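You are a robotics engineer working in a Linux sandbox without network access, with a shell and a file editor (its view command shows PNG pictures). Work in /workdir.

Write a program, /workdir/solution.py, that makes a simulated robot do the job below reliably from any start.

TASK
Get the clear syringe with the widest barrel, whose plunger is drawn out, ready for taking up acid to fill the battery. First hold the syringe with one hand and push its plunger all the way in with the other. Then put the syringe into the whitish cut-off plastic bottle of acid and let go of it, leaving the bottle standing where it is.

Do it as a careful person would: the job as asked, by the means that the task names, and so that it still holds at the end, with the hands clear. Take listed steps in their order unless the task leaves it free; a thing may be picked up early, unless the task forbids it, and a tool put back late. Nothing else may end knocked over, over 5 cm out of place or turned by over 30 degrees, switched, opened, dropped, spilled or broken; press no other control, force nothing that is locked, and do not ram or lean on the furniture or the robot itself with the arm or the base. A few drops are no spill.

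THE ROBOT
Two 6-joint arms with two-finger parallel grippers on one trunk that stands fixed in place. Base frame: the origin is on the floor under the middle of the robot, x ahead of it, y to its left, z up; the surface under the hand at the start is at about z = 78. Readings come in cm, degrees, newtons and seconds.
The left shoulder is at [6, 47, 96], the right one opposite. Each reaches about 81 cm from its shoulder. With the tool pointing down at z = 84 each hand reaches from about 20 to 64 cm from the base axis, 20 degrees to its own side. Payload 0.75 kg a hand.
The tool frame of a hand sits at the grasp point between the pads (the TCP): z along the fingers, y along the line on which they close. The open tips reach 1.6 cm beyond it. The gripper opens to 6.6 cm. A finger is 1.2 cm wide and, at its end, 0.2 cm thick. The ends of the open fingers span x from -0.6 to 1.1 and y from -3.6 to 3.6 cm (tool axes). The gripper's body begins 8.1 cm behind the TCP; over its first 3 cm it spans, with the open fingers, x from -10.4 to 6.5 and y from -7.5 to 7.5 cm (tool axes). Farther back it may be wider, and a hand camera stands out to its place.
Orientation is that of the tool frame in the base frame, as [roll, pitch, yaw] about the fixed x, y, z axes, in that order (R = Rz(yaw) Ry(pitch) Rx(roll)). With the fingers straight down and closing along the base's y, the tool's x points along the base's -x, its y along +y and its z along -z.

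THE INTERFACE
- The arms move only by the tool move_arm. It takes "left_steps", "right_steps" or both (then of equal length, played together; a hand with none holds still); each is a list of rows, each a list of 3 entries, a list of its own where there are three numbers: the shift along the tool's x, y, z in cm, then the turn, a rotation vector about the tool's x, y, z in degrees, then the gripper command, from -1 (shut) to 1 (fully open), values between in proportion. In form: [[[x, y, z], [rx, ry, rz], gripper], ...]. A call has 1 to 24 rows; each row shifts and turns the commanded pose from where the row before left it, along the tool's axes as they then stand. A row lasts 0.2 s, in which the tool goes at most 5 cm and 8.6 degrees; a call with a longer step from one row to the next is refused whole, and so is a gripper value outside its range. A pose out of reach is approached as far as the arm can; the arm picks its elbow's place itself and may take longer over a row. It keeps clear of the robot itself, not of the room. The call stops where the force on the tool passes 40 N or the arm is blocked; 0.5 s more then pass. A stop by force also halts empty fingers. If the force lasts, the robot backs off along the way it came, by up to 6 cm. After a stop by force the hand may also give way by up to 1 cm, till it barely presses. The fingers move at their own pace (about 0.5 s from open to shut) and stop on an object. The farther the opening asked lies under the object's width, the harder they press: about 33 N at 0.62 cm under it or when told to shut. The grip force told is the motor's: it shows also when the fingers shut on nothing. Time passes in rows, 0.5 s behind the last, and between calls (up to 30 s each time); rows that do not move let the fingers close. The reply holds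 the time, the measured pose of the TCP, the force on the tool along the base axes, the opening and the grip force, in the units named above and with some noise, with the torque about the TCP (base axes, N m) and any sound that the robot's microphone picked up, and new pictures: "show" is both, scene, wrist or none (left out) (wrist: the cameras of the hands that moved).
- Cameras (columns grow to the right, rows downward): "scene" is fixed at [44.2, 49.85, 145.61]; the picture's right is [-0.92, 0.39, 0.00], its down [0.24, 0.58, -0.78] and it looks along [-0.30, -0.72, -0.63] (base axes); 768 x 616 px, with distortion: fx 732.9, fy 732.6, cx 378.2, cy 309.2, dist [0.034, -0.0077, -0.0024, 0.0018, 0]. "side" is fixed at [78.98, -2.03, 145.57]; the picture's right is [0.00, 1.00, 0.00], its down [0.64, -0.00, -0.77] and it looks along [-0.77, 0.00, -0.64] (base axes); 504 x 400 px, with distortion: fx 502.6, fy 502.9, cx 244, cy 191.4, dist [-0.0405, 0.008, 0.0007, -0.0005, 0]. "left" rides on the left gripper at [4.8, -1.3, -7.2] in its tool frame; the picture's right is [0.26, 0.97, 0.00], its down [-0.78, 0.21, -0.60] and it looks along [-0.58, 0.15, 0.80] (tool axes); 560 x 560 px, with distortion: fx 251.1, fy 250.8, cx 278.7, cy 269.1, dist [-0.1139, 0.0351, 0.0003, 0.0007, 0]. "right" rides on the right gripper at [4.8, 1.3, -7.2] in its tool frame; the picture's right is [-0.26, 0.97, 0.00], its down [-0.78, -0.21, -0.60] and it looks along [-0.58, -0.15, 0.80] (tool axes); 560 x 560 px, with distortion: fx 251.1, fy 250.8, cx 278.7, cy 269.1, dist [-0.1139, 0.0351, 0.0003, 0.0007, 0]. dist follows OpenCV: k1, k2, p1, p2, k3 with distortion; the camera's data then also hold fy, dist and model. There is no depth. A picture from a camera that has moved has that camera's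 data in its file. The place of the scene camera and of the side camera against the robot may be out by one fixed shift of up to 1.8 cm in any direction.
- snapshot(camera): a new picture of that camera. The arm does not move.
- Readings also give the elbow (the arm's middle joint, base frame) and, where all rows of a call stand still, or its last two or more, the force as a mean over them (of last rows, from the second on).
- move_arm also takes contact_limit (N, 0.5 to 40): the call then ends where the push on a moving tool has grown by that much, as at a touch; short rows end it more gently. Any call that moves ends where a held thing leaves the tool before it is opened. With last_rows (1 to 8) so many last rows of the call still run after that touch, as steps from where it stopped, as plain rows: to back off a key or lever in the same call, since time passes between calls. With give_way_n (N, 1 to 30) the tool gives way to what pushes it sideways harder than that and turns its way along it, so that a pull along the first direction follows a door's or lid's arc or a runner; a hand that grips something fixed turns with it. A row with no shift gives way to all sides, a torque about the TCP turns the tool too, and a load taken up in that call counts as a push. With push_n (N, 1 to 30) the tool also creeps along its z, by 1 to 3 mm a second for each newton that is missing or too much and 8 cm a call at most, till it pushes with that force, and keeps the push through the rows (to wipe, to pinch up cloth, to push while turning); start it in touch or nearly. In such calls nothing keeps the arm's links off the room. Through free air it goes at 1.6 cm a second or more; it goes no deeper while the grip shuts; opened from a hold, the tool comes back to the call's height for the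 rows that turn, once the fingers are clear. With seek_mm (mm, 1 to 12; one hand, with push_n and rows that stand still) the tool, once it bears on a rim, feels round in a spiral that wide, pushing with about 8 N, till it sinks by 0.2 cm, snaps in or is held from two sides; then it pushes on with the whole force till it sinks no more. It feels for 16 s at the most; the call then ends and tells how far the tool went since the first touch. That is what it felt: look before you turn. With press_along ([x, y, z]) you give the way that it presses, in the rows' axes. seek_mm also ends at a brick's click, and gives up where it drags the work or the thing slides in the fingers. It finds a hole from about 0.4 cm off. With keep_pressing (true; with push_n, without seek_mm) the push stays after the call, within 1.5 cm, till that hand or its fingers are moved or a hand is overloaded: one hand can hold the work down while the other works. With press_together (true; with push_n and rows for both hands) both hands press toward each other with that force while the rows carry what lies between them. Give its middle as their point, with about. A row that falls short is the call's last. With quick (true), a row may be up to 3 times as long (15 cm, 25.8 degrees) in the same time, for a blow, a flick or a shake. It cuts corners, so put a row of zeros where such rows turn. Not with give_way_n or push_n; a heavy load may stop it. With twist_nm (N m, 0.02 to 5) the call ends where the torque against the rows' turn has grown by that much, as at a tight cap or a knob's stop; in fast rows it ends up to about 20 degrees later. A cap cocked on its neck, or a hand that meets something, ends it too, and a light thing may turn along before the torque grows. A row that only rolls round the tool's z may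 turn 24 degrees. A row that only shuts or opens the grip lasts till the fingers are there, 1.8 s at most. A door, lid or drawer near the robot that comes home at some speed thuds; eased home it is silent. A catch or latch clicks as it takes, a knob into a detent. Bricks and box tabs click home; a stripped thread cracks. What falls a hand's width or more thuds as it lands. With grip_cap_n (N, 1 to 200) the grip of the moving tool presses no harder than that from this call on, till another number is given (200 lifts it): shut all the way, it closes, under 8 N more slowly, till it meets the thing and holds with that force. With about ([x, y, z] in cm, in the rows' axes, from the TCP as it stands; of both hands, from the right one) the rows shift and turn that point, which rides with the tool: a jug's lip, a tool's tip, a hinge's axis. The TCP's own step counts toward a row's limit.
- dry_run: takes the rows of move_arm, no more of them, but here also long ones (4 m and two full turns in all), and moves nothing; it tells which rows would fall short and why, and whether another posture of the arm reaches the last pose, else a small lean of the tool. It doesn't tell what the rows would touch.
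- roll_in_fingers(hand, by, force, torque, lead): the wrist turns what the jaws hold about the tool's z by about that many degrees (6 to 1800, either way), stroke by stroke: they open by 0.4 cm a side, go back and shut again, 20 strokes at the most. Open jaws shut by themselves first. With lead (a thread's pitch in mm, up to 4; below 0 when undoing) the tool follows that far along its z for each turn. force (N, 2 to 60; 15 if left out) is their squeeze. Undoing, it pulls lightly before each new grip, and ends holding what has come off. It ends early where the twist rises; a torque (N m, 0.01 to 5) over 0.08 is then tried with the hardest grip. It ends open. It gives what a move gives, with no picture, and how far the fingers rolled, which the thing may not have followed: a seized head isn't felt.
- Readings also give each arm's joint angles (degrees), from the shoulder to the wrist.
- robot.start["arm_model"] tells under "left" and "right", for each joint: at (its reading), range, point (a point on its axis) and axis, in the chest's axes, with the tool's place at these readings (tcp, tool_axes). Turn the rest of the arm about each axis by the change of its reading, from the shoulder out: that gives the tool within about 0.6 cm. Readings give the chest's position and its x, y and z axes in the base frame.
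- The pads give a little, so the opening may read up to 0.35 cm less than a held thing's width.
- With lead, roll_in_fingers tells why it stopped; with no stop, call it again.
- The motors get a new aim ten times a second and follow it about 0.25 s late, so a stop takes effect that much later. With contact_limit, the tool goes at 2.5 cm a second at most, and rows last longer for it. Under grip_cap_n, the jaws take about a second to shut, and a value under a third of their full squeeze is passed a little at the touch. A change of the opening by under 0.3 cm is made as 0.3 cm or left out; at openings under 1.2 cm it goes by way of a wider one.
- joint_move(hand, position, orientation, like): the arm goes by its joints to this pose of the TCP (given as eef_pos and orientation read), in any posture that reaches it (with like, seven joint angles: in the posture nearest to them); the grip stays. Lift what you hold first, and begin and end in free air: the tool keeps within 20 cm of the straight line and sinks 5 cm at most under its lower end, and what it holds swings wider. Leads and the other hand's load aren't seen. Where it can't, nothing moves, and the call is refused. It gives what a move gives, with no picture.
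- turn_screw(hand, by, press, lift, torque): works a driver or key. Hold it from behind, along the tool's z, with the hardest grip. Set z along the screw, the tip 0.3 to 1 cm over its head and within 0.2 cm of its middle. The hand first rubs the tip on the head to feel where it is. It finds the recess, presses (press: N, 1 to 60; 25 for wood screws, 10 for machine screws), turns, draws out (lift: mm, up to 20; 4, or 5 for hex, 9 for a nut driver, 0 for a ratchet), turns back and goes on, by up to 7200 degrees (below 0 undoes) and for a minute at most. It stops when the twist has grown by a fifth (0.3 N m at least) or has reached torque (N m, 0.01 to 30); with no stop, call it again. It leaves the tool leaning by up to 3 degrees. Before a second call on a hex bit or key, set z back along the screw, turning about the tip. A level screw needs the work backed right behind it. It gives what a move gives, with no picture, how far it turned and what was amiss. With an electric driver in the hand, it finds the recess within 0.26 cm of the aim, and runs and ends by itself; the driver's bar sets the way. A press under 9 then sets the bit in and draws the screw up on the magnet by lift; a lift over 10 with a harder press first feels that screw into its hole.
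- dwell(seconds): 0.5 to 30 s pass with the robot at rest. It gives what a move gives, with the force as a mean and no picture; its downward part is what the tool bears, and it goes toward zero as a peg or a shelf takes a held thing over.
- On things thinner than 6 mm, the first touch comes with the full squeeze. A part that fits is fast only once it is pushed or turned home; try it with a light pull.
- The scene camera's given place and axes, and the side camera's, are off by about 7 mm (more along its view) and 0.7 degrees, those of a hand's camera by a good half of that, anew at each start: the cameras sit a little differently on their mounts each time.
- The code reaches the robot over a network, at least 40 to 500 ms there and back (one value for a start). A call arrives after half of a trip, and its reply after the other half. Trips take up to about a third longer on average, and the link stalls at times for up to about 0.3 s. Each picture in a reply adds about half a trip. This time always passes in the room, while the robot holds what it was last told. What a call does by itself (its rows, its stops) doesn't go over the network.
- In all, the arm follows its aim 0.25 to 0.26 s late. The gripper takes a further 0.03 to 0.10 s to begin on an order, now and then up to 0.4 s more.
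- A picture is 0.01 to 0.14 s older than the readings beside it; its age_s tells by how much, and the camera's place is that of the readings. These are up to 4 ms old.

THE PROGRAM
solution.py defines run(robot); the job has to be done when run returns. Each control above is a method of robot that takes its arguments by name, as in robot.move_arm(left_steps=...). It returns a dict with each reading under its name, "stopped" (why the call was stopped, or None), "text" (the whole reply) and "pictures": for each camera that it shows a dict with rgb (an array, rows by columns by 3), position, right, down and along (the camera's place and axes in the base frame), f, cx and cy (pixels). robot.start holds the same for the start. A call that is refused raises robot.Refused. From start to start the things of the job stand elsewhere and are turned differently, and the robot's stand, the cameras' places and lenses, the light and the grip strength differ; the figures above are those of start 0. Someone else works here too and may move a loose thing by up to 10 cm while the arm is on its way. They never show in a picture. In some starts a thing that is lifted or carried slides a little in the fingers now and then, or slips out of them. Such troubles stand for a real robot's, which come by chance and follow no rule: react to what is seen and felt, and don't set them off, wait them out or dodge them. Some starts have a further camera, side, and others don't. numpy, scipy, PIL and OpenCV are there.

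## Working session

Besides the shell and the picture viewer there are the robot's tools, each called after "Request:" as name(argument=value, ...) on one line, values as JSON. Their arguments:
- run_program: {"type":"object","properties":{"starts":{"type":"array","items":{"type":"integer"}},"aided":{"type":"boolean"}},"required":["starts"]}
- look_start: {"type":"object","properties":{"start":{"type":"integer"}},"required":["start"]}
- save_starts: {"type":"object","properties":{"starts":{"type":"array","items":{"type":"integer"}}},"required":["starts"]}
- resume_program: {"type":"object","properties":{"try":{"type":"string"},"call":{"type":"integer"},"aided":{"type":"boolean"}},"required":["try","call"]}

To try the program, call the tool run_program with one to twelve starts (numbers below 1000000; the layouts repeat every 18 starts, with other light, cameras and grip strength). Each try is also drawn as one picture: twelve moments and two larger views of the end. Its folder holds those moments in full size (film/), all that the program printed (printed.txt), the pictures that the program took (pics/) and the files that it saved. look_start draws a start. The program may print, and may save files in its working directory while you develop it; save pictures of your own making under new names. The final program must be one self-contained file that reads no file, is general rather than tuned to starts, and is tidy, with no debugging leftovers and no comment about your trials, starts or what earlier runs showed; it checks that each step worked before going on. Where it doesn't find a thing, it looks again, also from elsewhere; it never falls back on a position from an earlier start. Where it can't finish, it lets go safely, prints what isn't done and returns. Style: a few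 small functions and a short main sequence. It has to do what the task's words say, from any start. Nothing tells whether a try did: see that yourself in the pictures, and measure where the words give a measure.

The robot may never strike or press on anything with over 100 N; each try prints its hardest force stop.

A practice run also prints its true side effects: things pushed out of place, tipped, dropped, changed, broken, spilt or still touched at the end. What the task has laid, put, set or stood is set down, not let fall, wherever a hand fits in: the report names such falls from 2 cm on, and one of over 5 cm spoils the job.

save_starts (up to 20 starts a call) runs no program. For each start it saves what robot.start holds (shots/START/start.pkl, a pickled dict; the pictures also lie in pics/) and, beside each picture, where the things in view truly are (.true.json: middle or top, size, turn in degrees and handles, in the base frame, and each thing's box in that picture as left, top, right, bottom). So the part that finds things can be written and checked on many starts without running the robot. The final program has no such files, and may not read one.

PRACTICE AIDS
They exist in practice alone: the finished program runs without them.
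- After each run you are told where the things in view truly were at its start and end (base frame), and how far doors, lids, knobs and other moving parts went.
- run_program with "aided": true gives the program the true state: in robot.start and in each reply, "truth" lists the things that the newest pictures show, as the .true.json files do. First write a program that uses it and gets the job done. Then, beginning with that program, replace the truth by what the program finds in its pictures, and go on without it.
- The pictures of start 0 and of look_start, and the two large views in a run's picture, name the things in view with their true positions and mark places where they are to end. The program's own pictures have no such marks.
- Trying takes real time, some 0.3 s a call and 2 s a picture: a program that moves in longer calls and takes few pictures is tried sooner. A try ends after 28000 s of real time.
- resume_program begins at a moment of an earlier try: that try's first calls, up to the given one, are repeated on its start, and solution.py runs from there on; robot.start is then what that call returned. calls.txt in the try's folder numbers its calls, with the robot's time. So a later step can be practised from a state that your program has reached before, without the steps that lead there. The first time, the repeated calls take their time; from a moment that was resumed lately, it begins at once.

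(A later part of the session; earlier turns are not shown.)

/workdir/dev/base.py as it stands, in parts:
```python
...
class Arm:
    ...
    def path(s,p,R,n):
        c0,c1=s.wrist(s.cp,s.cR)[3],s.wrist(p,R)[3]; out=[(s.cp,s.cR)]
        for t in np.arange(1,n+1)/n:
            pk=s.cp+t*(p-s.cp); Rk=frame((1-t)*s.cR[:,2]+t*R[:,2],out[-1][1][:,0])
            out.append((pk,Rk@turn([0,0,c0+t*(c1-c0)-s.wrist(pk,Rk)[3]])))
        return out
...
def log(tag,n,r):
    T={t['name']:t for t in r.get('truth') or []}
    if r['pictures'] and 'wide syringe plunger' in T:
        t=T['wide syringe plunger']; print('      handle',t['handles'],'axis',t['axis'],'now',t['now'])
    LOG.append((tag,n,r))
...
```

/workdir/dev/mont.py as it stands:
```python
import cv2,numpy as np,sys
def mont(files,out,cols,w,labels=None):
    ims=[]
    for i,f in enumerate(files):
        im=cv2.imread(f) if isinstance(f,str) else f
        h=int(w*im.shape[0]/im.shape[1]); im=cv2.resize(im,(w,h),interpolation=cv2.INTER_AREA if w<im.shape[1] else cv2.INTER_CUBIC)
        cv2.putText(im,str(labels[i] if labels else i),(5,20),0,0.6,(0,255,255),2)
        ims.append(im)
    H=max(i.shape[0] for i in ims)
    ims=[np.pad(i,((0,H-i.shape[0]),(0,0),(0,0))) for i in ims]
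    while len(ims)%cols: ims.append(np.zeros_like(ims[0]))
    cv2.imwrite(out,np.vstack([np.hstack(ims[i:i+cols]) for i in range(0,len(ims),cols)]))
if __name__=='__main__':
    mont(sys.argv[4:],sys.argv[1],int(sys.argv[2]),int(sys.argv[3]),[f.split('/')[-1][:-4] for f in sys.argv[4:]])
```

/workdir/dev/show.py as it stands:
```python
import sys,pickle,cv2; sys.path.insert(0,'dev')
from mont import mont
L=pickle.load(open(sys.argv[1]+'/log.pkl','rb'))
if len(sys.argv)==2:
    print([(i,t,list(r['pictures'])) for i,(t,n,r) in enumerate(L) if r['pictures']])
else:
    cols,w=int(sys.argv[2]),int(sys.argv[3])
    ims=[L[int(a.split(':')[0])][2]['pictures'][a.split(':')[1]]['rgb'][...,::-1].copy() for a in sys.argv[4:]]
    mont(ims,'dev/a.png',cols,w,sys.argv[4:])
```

Request:
resume_program(try="003_start4", call=65, aided=true)

```text
start 4: the program ran to its end; ended at 114 s after 24 calls; force stops 0; side effects: none; picture: runs/004_start4/film.png
truly, at the start (base frame, cm): wide syringe middle [43.2, 4.9, 78.7], turned 112.0 degrees; wide syringe plunger middle [45.8, -1.4, 78.9], slid to 3.5 (shut 0.0, open 4.2); cut-off plastic bottle middle [29.8, -12.1, 84.3], turned 44.0 degrees; blue and yellow business card middle [56.8, 15.2, 78.0], turned 1.0 degrees; white business card middle [56.8, 20.8, 78.0], turned 1.0 degrees; voltmeter clip middle [62.2, -27.0, 78.5], turned 5.0 degrees; tarnished steel ruler middle [61.8, -10.0, 78.1], turned -91.0 degrees
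truly, at the end (base frame, cm): wide syringe middle [29.7, -12.5, 85.4], turned 47.0 degrees; wide syringe plunger middle [27.9, -14.4, 87.3], slid to -0.0 (shut 0.0, open 4.2); cut-off plastic bottle middle [29.3, -13.0, 84.3], turned 47.0 degrees; blue and yellow business card middle [56.8, 15.2, 78.0], turned 1.0 degrees; white business card middle [56.8, 20.8, 78.0], turned 1.0 degrees; open motorcycle battery middle [71.1, 24.8, 82.4], turned -91.0 degrees; tarnished steel ruler middle [61.8, -10.0, 78.1], turned -91.0 degrees; blue T-handle wrench middle [66.4, 28.3, 78.6], turned -114.0 degrees; voltmeter clip middle [62.2, -27.0, 78.5], turned 5.0 degrees; voltmeter clip jaw middle [62.1, -28.0, 78.5], turned to -0.0 degrees (shut 0.0, open 27.0); bright steel ruler middle [69.8, -8.1, 78.0], turned 172.0 degrees; red test probe middle [63.9, -32.3, 78.8], turned -8.0 degrees; black meter lead middle [55.1, -42.2, 78.3]
truly, parts that move: wide syringe plunger slides from 0 (shut) to 42 (open) mm: 35 at the start, -0 to 35 on the way, -0 at the end; voltmeter clip jaw turns from 0 (shut) to 27 (open) degrees: -0 at the start, -0 to -0 on the way, -0 at the end; voltmeter dial turns from 0 (shut) to 55 (open) degrees: 0 at the start, 0 to 0 on the way, 0 at the end; tweezers arm turns from 0 (shut) to 5 (open) degrees: -0 at the start, -0 to -0 on the way, -0 at the end
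 85.4], 'size': [9.2, 2.8, 1.6], 'yaw': 48.0, 'tilt': 89, 'foot_top_z': [80.6, 90.2]}
down right t 99.5 p [ 29.41 -12.42  89.71] err [0.12 0.45 0.71] rot [ 0.72 -0.53 -0.02] F [2.2, 2.63, 7.23] w 1.48 27.5 q [ 55.9  11.6 108.1   0.1  49.2  10.9] None
      handle [[29.4, -12.8, 90.1]] axis [-0.11, -0.12, 0.99] now -0.0
{'name': 'wide syringe', 'centre': [30.1, -12.1, 84.4], 'size': [9.2, 2.8, 1.6], 'yaw': 48.0, 'tilt': 89, 'foot_top_z': [79.6, 89.1]}
down right t 100.9 p [ 29.44 -12.39  89.03] err [0.15 0.48 0.73] rot [ 0.72 -0.53 -0.02] F [2.61, 2.42, 6.84] w 1.48 27.0 q [ 55.9  12.3 108.6   0.1  48.1  11. ] None
      handle [[29.5, -12.8, 89.5]] axis [-0.11, -0.12, 0.99] now -0.0
{'name': 'wide syringe', 'centre': [30.1, -12.1, 83.7], 'size': [9.2, 2.8, 1.6], 'yaw': 48.0, 'tilt': 89, 'foot_top_z': [79.0, 88.5]}
down right t 102.2 p [ 29.45 -12.32  88.55] err [0.16 0.55 0.75] rot [ 0.79 -0.6  -0.02] F [2.64, 2.54, 7.24] w 1.48 26.8 q [ 55.9  12.8 108.9   0.1  47.1  11. ] None
      handle [[29.5, -12.7, 89.0]] axis [-0.11, -0.12, 0.99] now 0.0
{'name': 'wide syringe', 'centre': [30.1, -12.0, 83.3], 'size': [9.2, 2.8, 1.6], 'yaw': 48.0, 'tilt': 89, 'foot_top_z': [78.5, 88.1]}
open right t 108.4 p [ 29.38 -12.23  88.61] err [0.09 0.64 0.81] rot [ 0.93 -0.61  0.  ] F [2.35, 4.79, 10.68] w 2.22 0.1 q [ 56.   12.8 108.9   0.1  47.   11.1] None
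      handle [[27.0, -15.1, 88.8]] axis [-0.57, -0.57, 0.6] now -0.0
{'name': 'wide syringe', 'centre': [30.3, -11.8, 85.4], 'size': [9.2, 2.8, 1.6], 'yaw': 45.0, 'tilt': 99, 'foot_top_z': [81.4, 89.3]} 3.0, -36.72, 123.91]
right joints allow a turn about the tool's z of: [160.0, -180.0]
chest position: [-0.01, 0.03, 95.99]
chest axes: [[1.0, 0.0, 0.0001], [0.0, 1.0, -0.0001], [-0.0001, 0.0001, 1.0]]
up right t 111.5 p [ 29.09 -12.74  98.36] err [-0.2   0.13 -1.44] rot [-1.52  1.04  0.  ] F [-0.2, -1.1, -10.1] w 3.29 0.0 q [56.   6.4 97.1  0.1 68.2 11.2] None
      handle [[26.5, -15.9, 88.8]] axis [-0.55, -0.58, 0.6] now -0.0
{'name': 'wide syringe', 'centre': [29.7, -12.5, 85.4], 'size': [9.2, 2.8, 1.6], 'yaw': 47.0, 'tilt': 100, 'foot_top_z': [81.4, 89.3]}
up right t 114.4 p [ 29.09 -12.74  98.38] err [-0.2   0.13 -1.42] rot [-1.52  1.04  0.  ] F [0.19, -0.85, -9.93] w 3.29 0.1 q [56.   6.4 97.   0.1 68.2 11.2] None
      handle [[26.5, -15.9, 88.8]] axis [-0.55, -0.58, 0.6] now -0.0
{'name': 'wide syringe', 'centre': [29.7, -12.5, 85.4], 'size': [9.2, 2.8, 1.6], 'yaw': 47.0, 'tilt': 100, 'foot_top_z': [81.4, 89.3]}
```

```bash
cd /workdir && uniq runs/004_start4/printed.txt | head -24 | cut -c1-190; python3 dev/show.py runs/004_start4;  python3 dev/show.py runs/004_start4 4 480 7:right 8:left 12:left 15:right 21:right 22:right 23:right 23:scene
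```

```text
      handle [[42.4, -8.3, 94.0]] axis [-0.07, -0.03, 1.0] now -0.0
open right t 76.6 p [42.14 -8.59 99.36] err [-0.01  0.02  0.19] rot [0.09 0.11 0.01] F [-15.35, -16.57, -6.97] w 3.3 0.0 q [46.9 31.2 57.5 -0.3 85.3 41.6] None
down right t 79.6 p [42.55 -7.96 94.75] err [0.05 0.33 0.74] rot [ 0.63 -0.35 -0.05] F [4.3, 3.1, 7.6] w 3.3 0.1 q [47.  33.  63.4 -0.3 76.9 41.8] None
      handle [[42.4, -8.3, 94.0]] axis [-0.07, -0.03, 1.0] now -0.0
down right t 81.0 p [42.39 -8.15 93.67] err [-0.06  0.47  0.4 ] rot [ 0.32 -0.17 -0.07] F [4.8, 6.2, 4.8] w 3.3 0.1 q [47.  33.  65.4 -0.3 75.2 41.8] None
      handle [[42.4, -8.3, 94.0]] axis [-0.07, -0.03, 1.0] now -0.0
grip right t 82.7 p [42.43 -8.08 93.64] err [-0.02  0.54  0.37] rot [ 0.43 -0.36  0.43] F [9.3, 10.43, 8.66] w 1.57 27.2 q [47.  33.  65.5 -0.3 74.9 41.4] None
      handle [[42.4, -8.3, 93.9]] axis [-0.06, -0.04, 1.0] now -0.0
open left t 84.4 p [41.79 -7.78 90.44] err [0.01 0.02 0.  ] rot [0.05 0.12 0.  ] F [-1.78, 0.17, -6.58] w 4.99 0.0 q [ 45.9  48.9  83.7 129.6  53.5  35.1] None
      handle [[42.3, -8.4, 93.9]] axis [-0.06, -0.04, 1.0] now -0.0
away left t 86.0 p [41.35 -0.16 91.18] err [ 0.38 -0.32  0.54] rot [-0.96  0.16  0.11] F [12.2, -10.4, -9.6] w 4.99 0.0 q [ 39.4  41.1 100.  127.9  63.1  30.4] None
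      handle [[42.3, -8.4, 93.8]] axis [-0.06, -0.04, 1.0] now -0.0
away left t 88.2 p [39.96 13.85 97.7 ] err [ 0.4  -0.23  0.72] rot [-1.79 -0.24  0.11] F [12.4, -7.3, -7.3] w 4.99 0.0 q [ 22.6  21.8 121.6 113.8  73.9  33.5] None
      handle [[42.3, -8.4, 93.8]] axis [-0.06, -0.04, 1.0] now -0.0
up right t 89.8 p [ 40.44 -10.27 101.35] err [-0.01  0.35 -1.92] rot [-1.66  1.33 -0.38] F [-1.4, -0.8, -10.3] w 1.48 27.2 q [46.2 23.9 65.9  1.6 82.3  1.6] None
      handle [[40.4, -10.6, 101.6]] axis [-0.07, -0.08, 0.99] now -0.0
over right t 91.5 p [ 29.58 -12.34 103.17] err [ 0.29  0.53 -0.83] rot [-0.96  0.61  0.02] F [11.7, 16.1, 5.7] w 1.48 27.1 q [55.7  5.6 88.9  0.1 76.4 10.8] None
      handle [[29.5, -12.7, 103.4]] axis [-0.09, -0.09, 0.99] now -0.0
      handle [[29.5, -12.8, 103.4]] axis [-0.09, -0.09, 0.99] now -0.0
down right t 95.3 p [ 29.35 -12.55  95.73] err [0.06 0.32 0.73] rot [ 0.72 -0.53 -0.02] F [2.64, 1.48, 6.86] w 1.48 27.5 q [ 55.8   6.7 102.3   0.1  60.   10.9] None
      handle [[29.3, -12.9, 96.0]] axis [-0.11, -0.12, 0.99] now -0.0
{'name': 'wide syringe', 'centre': [30.0, -12.2, 90.3], 'size': [9.2, 2.8, 1.6], 'yaw': 48.0, 'tilt': 89, 'foot_top_z': [85.5, 95.0]}
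down right t 98.0 p [ 29.36 -12.48  90.77] err [0.07 0.39 0.77] rot [ 0.72 -0.53 -0.02] F [1.55, 2.67, 6.93] w 1.48 27.1 q [ 55.9  10.5 107.4   0.1  51.   10.9] None
      handle [[29.4, -12.9, 91.1]] axis [-0.11, -0.12, 0.99] now -0.0
[(0, 'start', ['left']), (1, 'snap', ['left']), (3, 'down', ['right']), (4, 'snap', ['left']), (5, 'down', ['right']), (6, 'snap', ['left']), (7, 'grip', ['right']), (8, 'snap', ['left']), (9, 'open', ['left']), (10, 'snap', ['right']), (11, 'away', ['scene', 'left']), (12, 'snap', ['right']), (13, 'away', ['scene', 'left']), (14, 'up', ['scene', 'right']), (15, 'over', ['scene', 'right']), (16, 'snap', ['left']), (17, 'down', ['scene', 'right']), (18, 'down', ['scene', 'right']), (19, 'down', ['scene', 'right']), (20, 'down', ['scene', 'right']), (21, 'down', ['scene', 'right']), (22, 'open', ['scene', 'right']), (23, 'up', ['scene', 'right']), (24, 'up', ['scene', 'right'])]Traceback (most recent call last):
  File "/workdir/dev/show.py", line 8, in <module>
    ims=[L[int(a.split(':')[0])][2]['pictures'][a.split(':')[1]]['rgb'][...,::-1].copy() for a in sys.argv[4:]]
         ~~~~~~~~~~~~~~~~~~~~~~~~~~~~~~~~~~~~~~^^^^^^^^^^^^^^^^^
KeyError: 'left'
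```

View /workdir/dev/a.png

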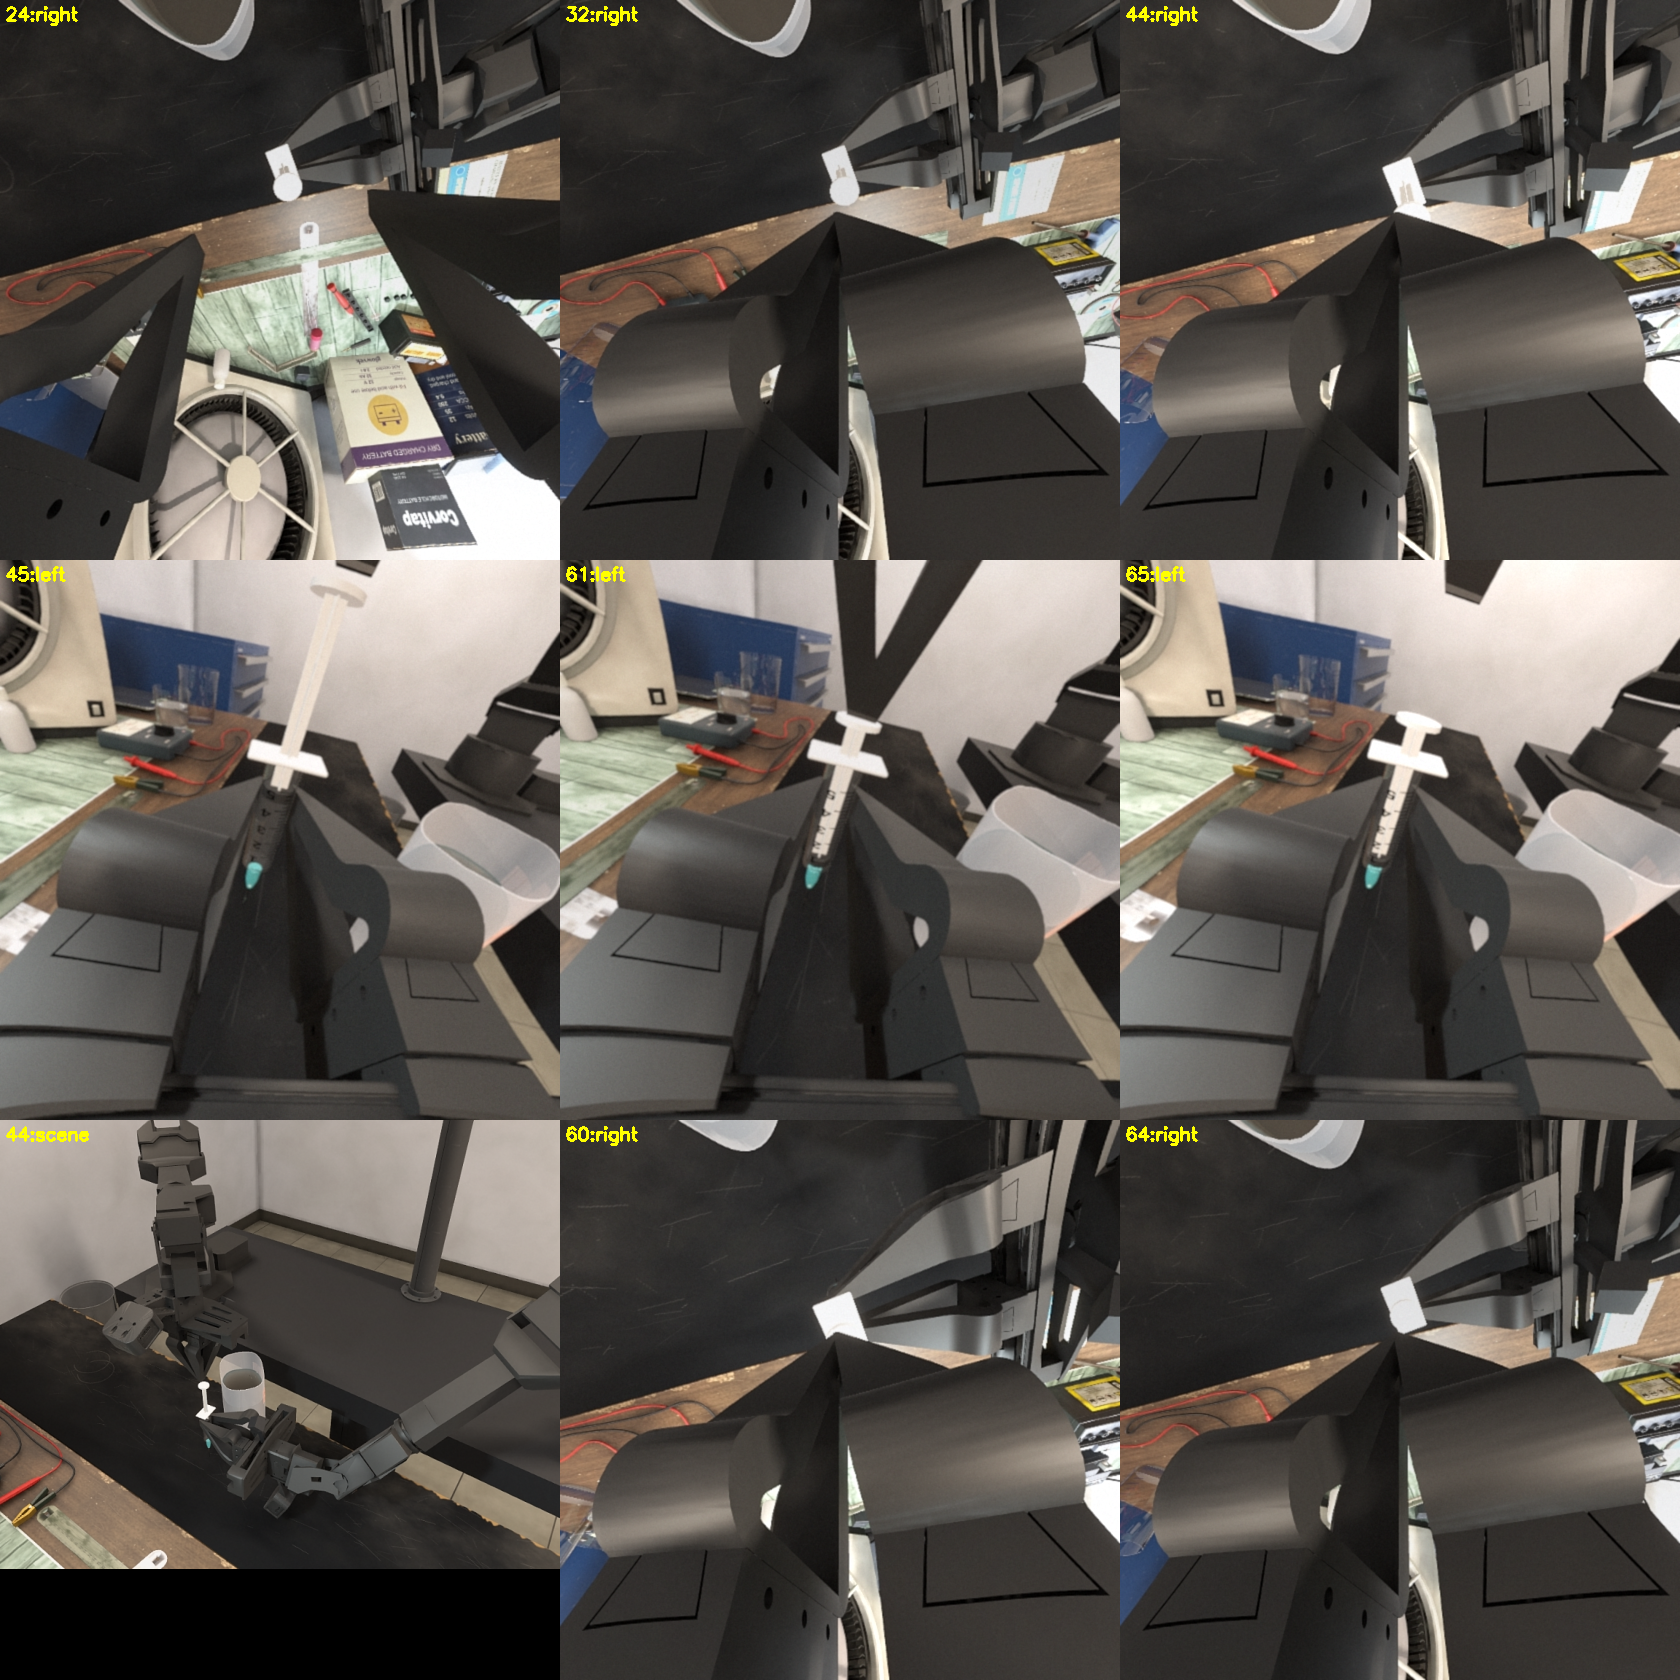

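```bash
cd /workdir && rm dev/a.png; python3 dev/show.py runs/004_start4 4 450 7:right 8:left 11:left 15:right 21:right 22:right 23:right 23:scene
```

```text
(no output)
```

View /workdir/dev/a.png

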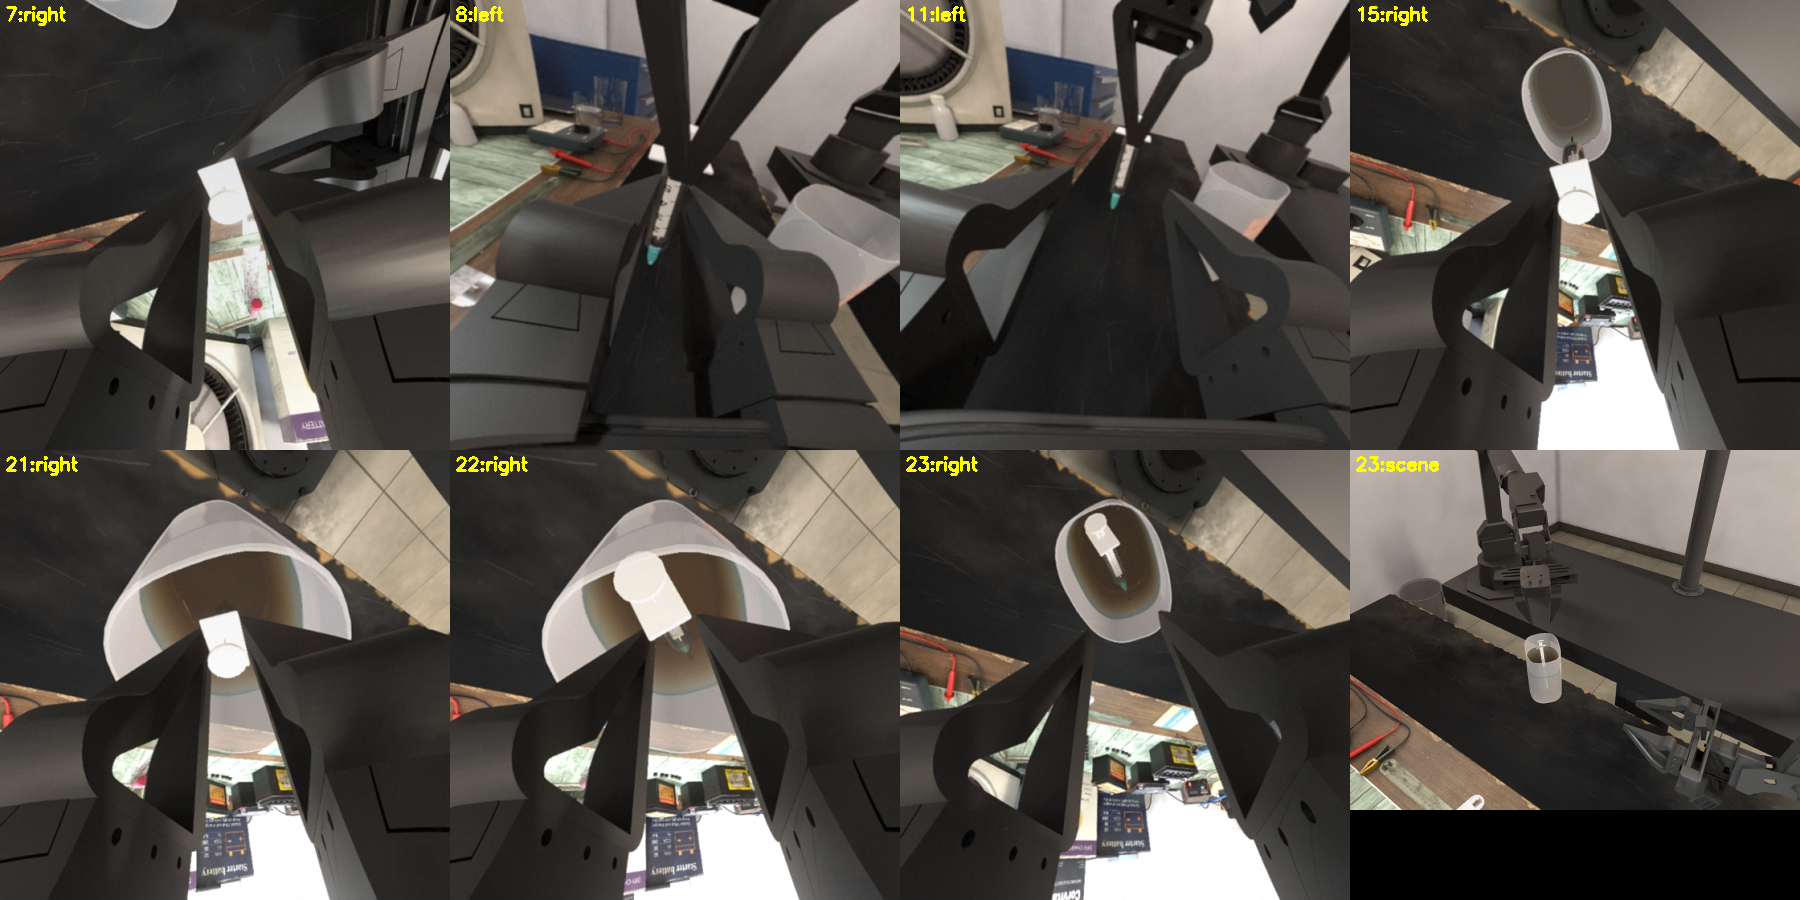

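```bash
cd /workdir && cat > dev/vis.py <<'E'
import cv2, numpy as np
from scipy.spatial.transform import Rotation
np.set_printoptions(precision=2, suppress=True, linewidth=200)
RANDOM=np.random.default_rng(0)
UP=np.array([0,0,1.]); TABLE=78.
def unit(v): v=np.asarray(v,float); return v/np.linalg.norm(v)
def frame(z,x):
    z=unit(z); x=unit(np.asarray(x,float)-np.dot(x,z)*z); return np.column_stack([x,np.cross(z,x),z])
def turn(v): return Rotation.from_rotvec(v,degrees=True).as_matrix()
class View:
    def __init__(self, picture, shift=0.0):
        self.picture=picture
        self.place=np.asarray(picture['position'])+shift
        self.axes=np.array([picture[k] for k in ('right','down','along')])
        self.rgb=cv2.GaussianBlur(picture['rgb'].astype(np.float32),(0,0),0.7)
        self.light=self.rgb[...,1:].mean(axis=2)
    def project(self, points):
        c=self.picture
        x,y,z=np.moveaxis((points-self.place)@self.axes.T,-1,0)
        x,y=x/np.maximum(z,0.1),y/np.maximum(z,0.1)
        k1,k2,p1,p2,k3=c.get('dist',np.zeros(5))
        r2=np.minimum(x*x+y*y,3.0)
        gain=1+r2*(k1+r2*(k2+r2*k3))
        u=x*gain+2*p1*x*y+p2*(r2+2*x*x); v=y*gain+2*p2*x*y+p1*(r2+2*y*y)
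        return np.stack([c['f']*u+c['cx'],c.get('fy',c['f'])*v+c['cy']],-1)
def sample(image,pixels):
    flat=np.clip(pixels,-9,9999).astype(np.float32).reshape(-1,pixels.shape[-2],2)
    return cv2.remap(image,flat,None,cv2.INTER_LINEAR,borderValue=np.nan).reshape(pixels.shape[:-1])
def outline(parts,count=160):
    hulls=[cv2.convexHull(p.astype(np.float32),returnPoints=False)[:,0] for p in parts]
    polys=[p[h].astype(np.float32) for p,h in zip(parts,hulls)]
    gap=sum(cv2.arcLength(p,True) for p in polys)/count
    corners=np.vstack(parts); mix=np.eye(len(corners)); W=[];N=[];first=0
    for part,h,poly in zip(parts,hulls,polys):
        a,b=first+h,first+np.roll(h,-1); first+=len(part)
        side=corners[b]-corners[a]; length=np.linalg.norm(side,axis=1); ends=np.cumsum(length)
        for s in np.arange(gap/2,ends[-1],gap):
            i=np.searchsorted(ends,s); t=(ends[i]-s)/length[i]
            w=t*mix[a[i]]+(1-t)*mix[b[i]]
            if all(o is poly or cv2.pointPolygonTest(o,tuple(w@corners),True)<-0.5 for o in polys):
                W.append(w);N.append([side[i,1]/length[i],-side[i,0]/length[i]])
    return np.array(W),np.array(N)
def fit(view,shape,guess,spread,sign=1,rounds=24,n=500,prior=0.003):
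    guess,spread=np.array(guess,float),np.array(spread,float)
    mean,cov=np.zeros(len(guess)),np.eye(len(guess))
    for k in range(rounds):
        tries=RANDOM.multivariate_normal(mean,cov,n*(4 if k==0 else 1)); tries[0]=mean
        parts=[view.project(p) for p in shape(guess+tries*spread)]
        W,N=outline([p[0] for p in parts])
        px=W@np.concatenate(parts,1)
        reach=np.clip(np.std(((px-px[0])*N).sum(-1)),1.2,6)
        d=sign*np.nan_to_num(sample(view.light,px-reach*N)-sample(view.light,px+reach*N))
        sc=(d/(np.abs(d)+25)).mean(1)
        best=tries[np.argsort(prior*(tries**2).sum(1)-sc)[:n//10]]
        cov=0.7*(best-mean).T@(best-mean)/len(best)+0.3*cov; mean=best.mean(0)
    return guess+mean*spread,sc[0]
def draw(view,shape,p,zoom=3,pad=15,size=450):
    parts=[view.project(q)[0] for q in shape(np.array([p],float))]
    W,N=outline(parts,200); px=W@np.vstack(parts)
    lo,hi=px.min(0),px.max(0); c=(lo+hi)/2; r=min(max(hi-lo)/2+pad,300); z=size/2/r
    M=np.array([[z,0,size/2-z*c[0]],[0,z,size/2-z*c[1]]])
    im=cv2.warpAffine(view.picture['rgb'][...,::-1].copy(),M,(size,size),flags=cv2.INTER_CUBIC)
    for q in px@M[:,:2].T+M[:,2]: cv2.circle(im,tuple(np.round(q).astype(int)),1,(0,0,255),-1)
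    return im
def ring(r,z,n=16):
    t=np.arange(n)*2*np.pi/n; return np.column_stack([r*np.cos(t),r*np.sin(t),np.full(n,z)])
def rect(a,b,z): return np.array([[a,b,z],[-a,b,z],[-a,-b,z],[a,-b,z]])
E
cat > dev/t2.py <<'E'
import sys,pickle,time; sys.path.insert(0,'dev')
from vis import *
from mont import mont
L=pickle.load(open('runs/002_start4/log.pkl','rb'))
ims=[]
def shape(P):
    out=[[],[],[],[]]
    for p in P:
        rd,zd,td,rr,zr,tf,h0,h1,r0,r1,bf=p[6:]
        parts=[np.vstack([ring(rd,zd),ring(rd,zd-td)]),np.vstack([ring(rr,zd-td,4),ring(rr,zr,4)]),np.vstack([rect(1.4,bf,0),rect(1.4,bf,-tf)]),np.vstack([ring(r0,h0,8),ring(r1,h1,8)])]
        R=R0@turn(p[3:6])
        for o,q in zip(out,parts): o.append(q@R.T+p[:3])
    return [np.array(o) for o in out]
for i in [6,14,16,17]:
    r=L[i][2]; T={t['name']:t for t in r['truth']}; a=unit(T['wide syringe plunger']['axis']); c=np.array(T['wide syringe']['centre'])+4.6*a
    R0=frame(a,np.cross(UP,a)); v=View(r['pictures']['left'])
    d0=[.75,4.7,.15,.35,-1,.15,-5.6,-7.2,.35,.2,.8]
    p,s=fit(v,shape,[*c,0,0,0,*d0],[.5]*3+[4]*3+[.001]*11,rounds=15,n=200)
    p,s=fit(v,shape,p,[.1]*3+[1]*3+[.05,.002,.03,.05,.2,.03,.2,.2,.05,.05,.002],rounds=40,n=300,prior=0.0003)
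    print(i,round(s,2),p[:3]-c,p[3:6],p[6:]); ims.append(draw(v,shape,p,size=700))
mont(ims[1:3],'dev/a.png',2,700)
E
python3 dev/t2.py
```

```text
6 0.82 [ 0.41  0.55 -0.59] [1.13 4.01 0.83] [ 0.77  4.7   0.18  0.34 -1.23  0.17 -5.67 -7.04  0.38  0.19  0.8 ]
14 0.8 [ 0.35  0.41 -0.47] [0.89 3.95 1.24] [ 0.76  4.7   0.18  0.33 -1.21  0.15 -5.69 -7.    0.38  0.2   0.8 ]
16 0.81 [ 0.35  0.47 -0.42] [1.07 4.3  0.93] [ 0.77  4.7   0.18  0.33 -1.24  0.15 -5.7  -6.97  0.37  0.2   0.8 ]
17 0.82 [ 0.28  0.54 -0.48] [0.93 4.69 1.54] [ 0.77  4.7   0.18  0.33 -1.24  0.15 -5.71 -7.    0.37  0.19  0.8 ]
```

View /workdir/dev/a.png

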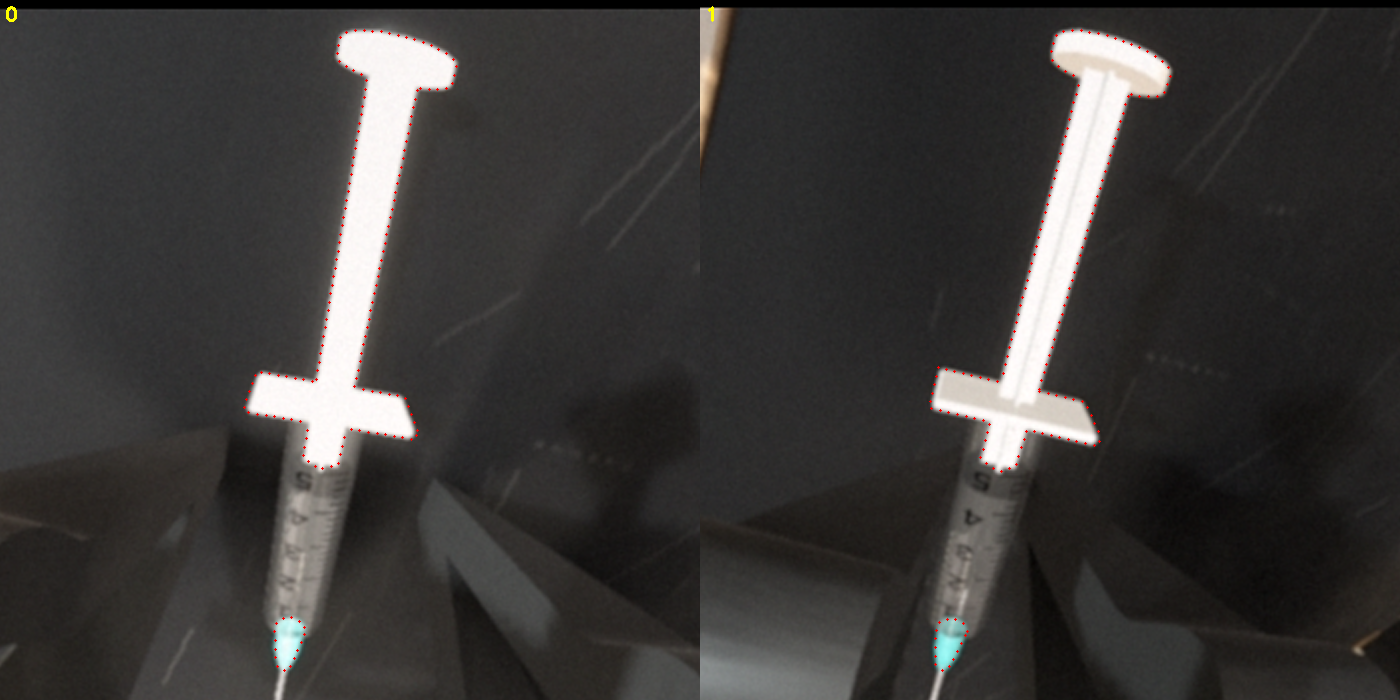

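```bash
cd /workdir && cat > dev/t3.py <<'E'
import sys,pickle,time; sys.path.insert(0,'dev')
from vis import *
from mont import mont
L=pickle.load(open('runs/003_start4/log.pkl','rb'))
ims=[]
for i in [24,2]:
    r=L[i][2]; pic=r['pictures']['right']; v=View(pic)
    p=np.array(r['right_eef_pos']);R=Rotation.from_euler('xyz',r['right_orientation'],degrees=True).as_matrix(); w=r['right_grip_width']/2
    print((v.place-p)@R, v.axes@R)
    im=(255*(pic['rgb'][...,::-1]/255.)**0.55).astype(np.uint8); im=cv2.resize(im,None,fx=1.6,fy=1.6,interpolation=cv2.INTER_CUBIC)
    for s in (-1,1):
        for x,z in [(0.6,1.6),(-0.6,1.6),(-0.6,0),(-0.6,-2),(-0.6,-4),(-0.6,-6)]:
            cv2.circle(im,tuple(np.round(v.project(p+R@[x,s*w,z])*1.6).astype(int)),3,(0,0,255),-1)
    ims.append(im[200:])
mont(ims,'dev/a.png',2,896)
E
python3 dev/t3.py
```

```text
[ 4.81  1.11 -7.21] [[-0.26  0.97 -0.  ]
 [-0.78 -0.21 -0.6 ]
 [-0.58 -0.15  0.8 ]]
[ 4.8   1.12 -7.26] [[-0.26  0.97 -0.  ]
 [-0.78 -0.21 -0.6 ]
 [-0.58 -0.15  0.8 ]]
```

View /workdir/dev/a.png

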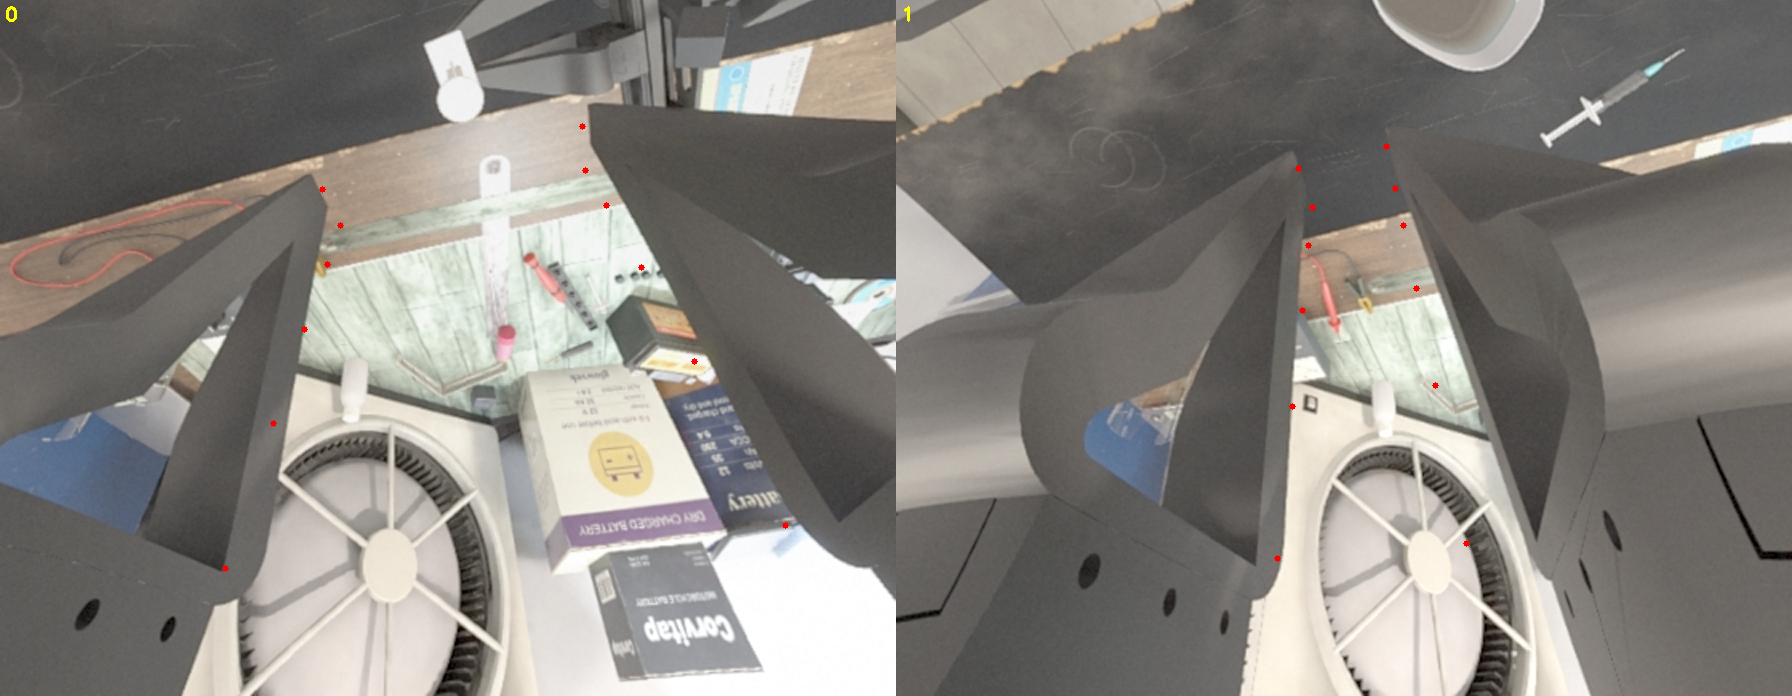

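```bash
cd /workdir && cat > dev/t4.py <<'E'
import sys,pickle,time; sys.path.insert(0,'dev')
from vis import *
from mont import mont
def mk(r,h):
    p=np.array(r[h+'_eef_pos']);R=Rotation.from_euler('xyz',r[h+'_orientation'],degrees=True).as_matrix(); w=r[h+'_grip_width']/2
    def shape(P):
        n=len(P); V=np.tile(np.array([[-.6,0,1.6],[.6,0,1.6],[.6,.15,1.6],[0,0,-5.5],[0,0,-2.]]),(n,1,1))
        V[:,3,:2]=P[:,3:5]; V[:,4,:2]=P[:,5:7]; V[:,2,1]=P[:,7]; V[:,0,0]=P[:,8]
        return [((V+[0,w,0])*[1,s,1]+P[:,None,:3])@R.T+p for s in (-1,1)]
    return shape,p,R
D=[(s,h,pickle.load(open(f'shots/{s}/start.pkl','rb'))) for s in range(18) for h in ('left','right')]
L=pickle.load(open('runs/003_start4/log.pkl','rb'))
d=np.array([-.6,0,1.7,2.0,.15,-.6])
r=L[24][2];v=View(r['pictures']['right']);shape,p,R=mk(r,'right')
for k in range(3):
    q,sc=fit(v,shape,[0,0,0,*d],[.3]*3+[.2,.2,.4,.4,.05,.05],sign=-1,rounds=50,prior=0.0003); print(q,sc)
ims=[draw(v,shape,q)]; d=q[3:]
for i in [0,1,2,24]:
    r=L[i][2];v=View(r['pictures']['right']);shape,p,R=mk(r,'right')
    q,sc=fit(v,shape,[0,0,0,*d],[.3]*3+[1e-4]*6,sign=-1); print(i,q[:3],sc)
Q=[]
for s,h,r in D:
    v=View(r['pictures'][h]);shape,p,R=mk(r,h)
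    q0,sc0=fit(v,shape,[0,0,0,*d],[.3]*3+[1e-4]*6,sign=-1,rounds=14)
    q,sc=fit(v,shape,q0,[.05]*3+[.05,.05,.1,.1,.03,.03],sign=-1,rounds=30,prior=0.0005); Q.append(q)
    print(s,h,(v.place-p)@R,q0[:3],round(sc0,2),q[:3]-q0[:3],round(sc,2))
    if s in (2,7,13) : ims.append(draw(v,shape,q0))
Q=np.array(Q);print(Q[::2].mean(0),Q[1::2].mean(0),Q.std(0),sep='\n')
mont(ims,'dev/a.png',4,400)
E
time python3 dev/t4.py
```

```text
[ 0.65  0.12 -0.31 -0.57 -0.28  1.24  2.06  0.17 -0.53] 0.3227699
[ 0.65  0.11 -0.24 -0.58 -0.27  1.18  2.16  0.12 -0.48] 0.3226273
[ 0.65  0.11 -0.24 -0.59 -0.26  1.18  2.16  0.12 -0.48] 0.32276422
0 [0.44 0.22 0.14] 0.19320253
1 [ 0.13  0.54 -0.46] 0.120832995
2 [-0.15 -0.3   0.2 ] 0.12231101
24 [ 0.64  0.11 -0.24] 0.32253534
0 left [ 4.87 -1.34 -7.16] [ 0.24 -0.46 -0.15] 0.21 [ 0.02 -0.04  0.04] 0.23
0 right [ 4.8   1.09 -7.21] [-0.51 -0.08 -0.2 ] 0.22 [-0.02 -0.04  0.16] 0.29
1 left [ 4.88 -1.36 -7.15] [-0.16 -0.46 -0.23] 0.28 [ 0.08  0.07 -0.1 ] 0.29
1 right [ 4.82  1.12 -7.21] [0.43 0.14 0.17] 0.23 [-0.01  0.02 -0.01] 0.25
2 left [ 4.88 -1.37 -7.21] [ 0.08 -0.47  0.12] 0.11 [-0.06 -0.01  0.03] 0.11
2 right [ 4.79  1.14 -7.24] [ 0.5  -0.35  0.37] 0.27 [-0.06 -0.07  0.15] 0.32
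3 left [ 4.86 -1.33 -7.17] [ 0.29 -0.7   0.83] 0.15 [ 0.06 -0.02 -0.05] 0.2
3 right [ 4.79  1.14 -7.25] [ 0.22  0.09 -0.35] 0.19 [ 0.   -0.02  0.03] 0.19
4 left [ 4.88 -1.36 -7.18] [-0.02 -0.63 -0.17] 0.15 [ 0.11 -0.04  0.  ] 0.18
4 right [ 4.8   1.11 -7.25] [0.44 0.22 0.14] 0.19 [-0.03  0.05 -0.01] 0.2
5 left [ 4.91 -1.36 -7.17] [ 0.33 -0.5   0.75] 0.21 [ 0.   -0.02  0.02] 0.22
5 right [ 4.78  1.13 -7.24] [-0.07  0.2   0.61] 0.2 [ 0.05  0.02 -0.04] 0.18
6 left [ 4.85 -1.31 -7.2 ] [ 0.59 -0.23 -0.26] 0.23 [ 0.   -0.04  0.03] 0.25
6 right [ 4.81  1.11 -7.24] [-0.54  0.06  0.18] 0.3 [-0.04 -0.01  0.04] 0.35
7 left [ 4.85 -1.33 -7.19] [ 0.14 -0.22  0.47] 0.17 [-0.04  0.02  0.12] 0.2
7 right [ 4.79  1.09 -7.24] [-0.37 -0.04 -0.11] 0.18 [-0.13 -0.02  0.04] 0.2
8 left [ 4.94 -1.38 -7.13] [ 0.35 -0.59  0.12] 0.23 [ 0.02 -0.03 -0.03] 0.22
8 right [ 4.8   1.12 -7.21] [-0.16  0.17 -0.13] 0.27 [0.01 0.   0.07] 0.28
9 left [ 4.85 -1.33 -7.2 ] [ 0.34 -0.28  0.08] 0.24 [ 0.01 -0.03  0.01] 0.23
9 right [ 4.77  1.13 -7.26] [-0.16  0.17  0.74] 0.21 [0.01 0.01 0.02] 0.22
10 left [ 4.83 -1.36 -7.19] [ 0.15 -0.66  0.3 ] 0.19 [ 0.01 -0.07  0.03] 0.21
10 right [ 4.81  1.09 -7.23] [ 0.13  0.31 -0.01] 0.21 [ 0.15  0.   -0.08] 0.24
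11 left [ 4.92 -1.34 -7.17] [ 0.16  0.03 -0.1 ] 0.28 [-0.07  0.04  0.07] 0.33
11 right [ 4.78  1.13 -7.24] [0.2  0.24 0.64] 0.32 [-0.02  0.05 -0.01] 0.33
12 left [ 4.89 -1.33 -7.19] [ 0.17 -0.2   0.01] 0.23 [-0.03 -0.02 -0.  ] 0.23
12 right [ 4.77  1.12 -7.23] [ 0.43 -0.53 -0.26] 0.16 [-0.06 -0.1   0.17] 0.21
13 left [ 4.85 -1.37 -7.17] [-0.01 -0.15 -0.08] 0.16 [-0.01  0.03  0.01] 0.21
13 right [ 4.77  1.11 -7.24] [-0.13 -0.07  0.67] 0.18 [0.02 0.01 0.09] 0.19
14 left [ 4.87 -1.34 -7.2 ] [ 0.5  -0.23 -0.28] 0.28 [-0.03 -0.02 -0.  ] 0.28
14 right [ 4.78  1.1  -7.26] [ 0.2  -0.13  0.37] 0.18 [-0.02 -0.02  0.02] 0.19
15 left [ 4.89 -1.38 -7.17] [-0.17 -0.25 -0.06] 0.15 [-0.03 -0.    0.03] 0.16
15 right [ 4.77  1.11 -7.21] [0.03 0.52 0.37] 0.13 [ 0.11  0.01 -0.12] 0.17
16 left [ 4.78 -1.32 -7.11] [ 0.1   0.26 -0.17] 0.18 [-0.04  0.07  0.07] 0.22
16 right [ 4.8   1.13 -7.22] [ 0.18  0.08 -0.18] 0.14 [0.   0.02 0.04] 0.16
17 left [ 4.87 -1.34 -7.22] [ 0.23 -0.15 -0.3 ] 0.19 [0.07 0.08 0.03] 0.21
17 right [ 4.77  1.14 -7.21] [0.17 0.05 0.42] 0.18 [ 0.08 -0.02  0.04] 0.19
[ 0.19 -0.33  0.07 -0.63 -0.26  1.16  2.21  0.13 -0.49]
[ 0.06  0.05  0.22 -0.62 -0.24  1.16  2.18  0.14 -0.5 ]
[0.28 0.33 0.34 0.04 0.06 0.06 0.11 0.02 0.04]
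real	0m9.993s
user	0m9.781s
sys	0m0.518s
```

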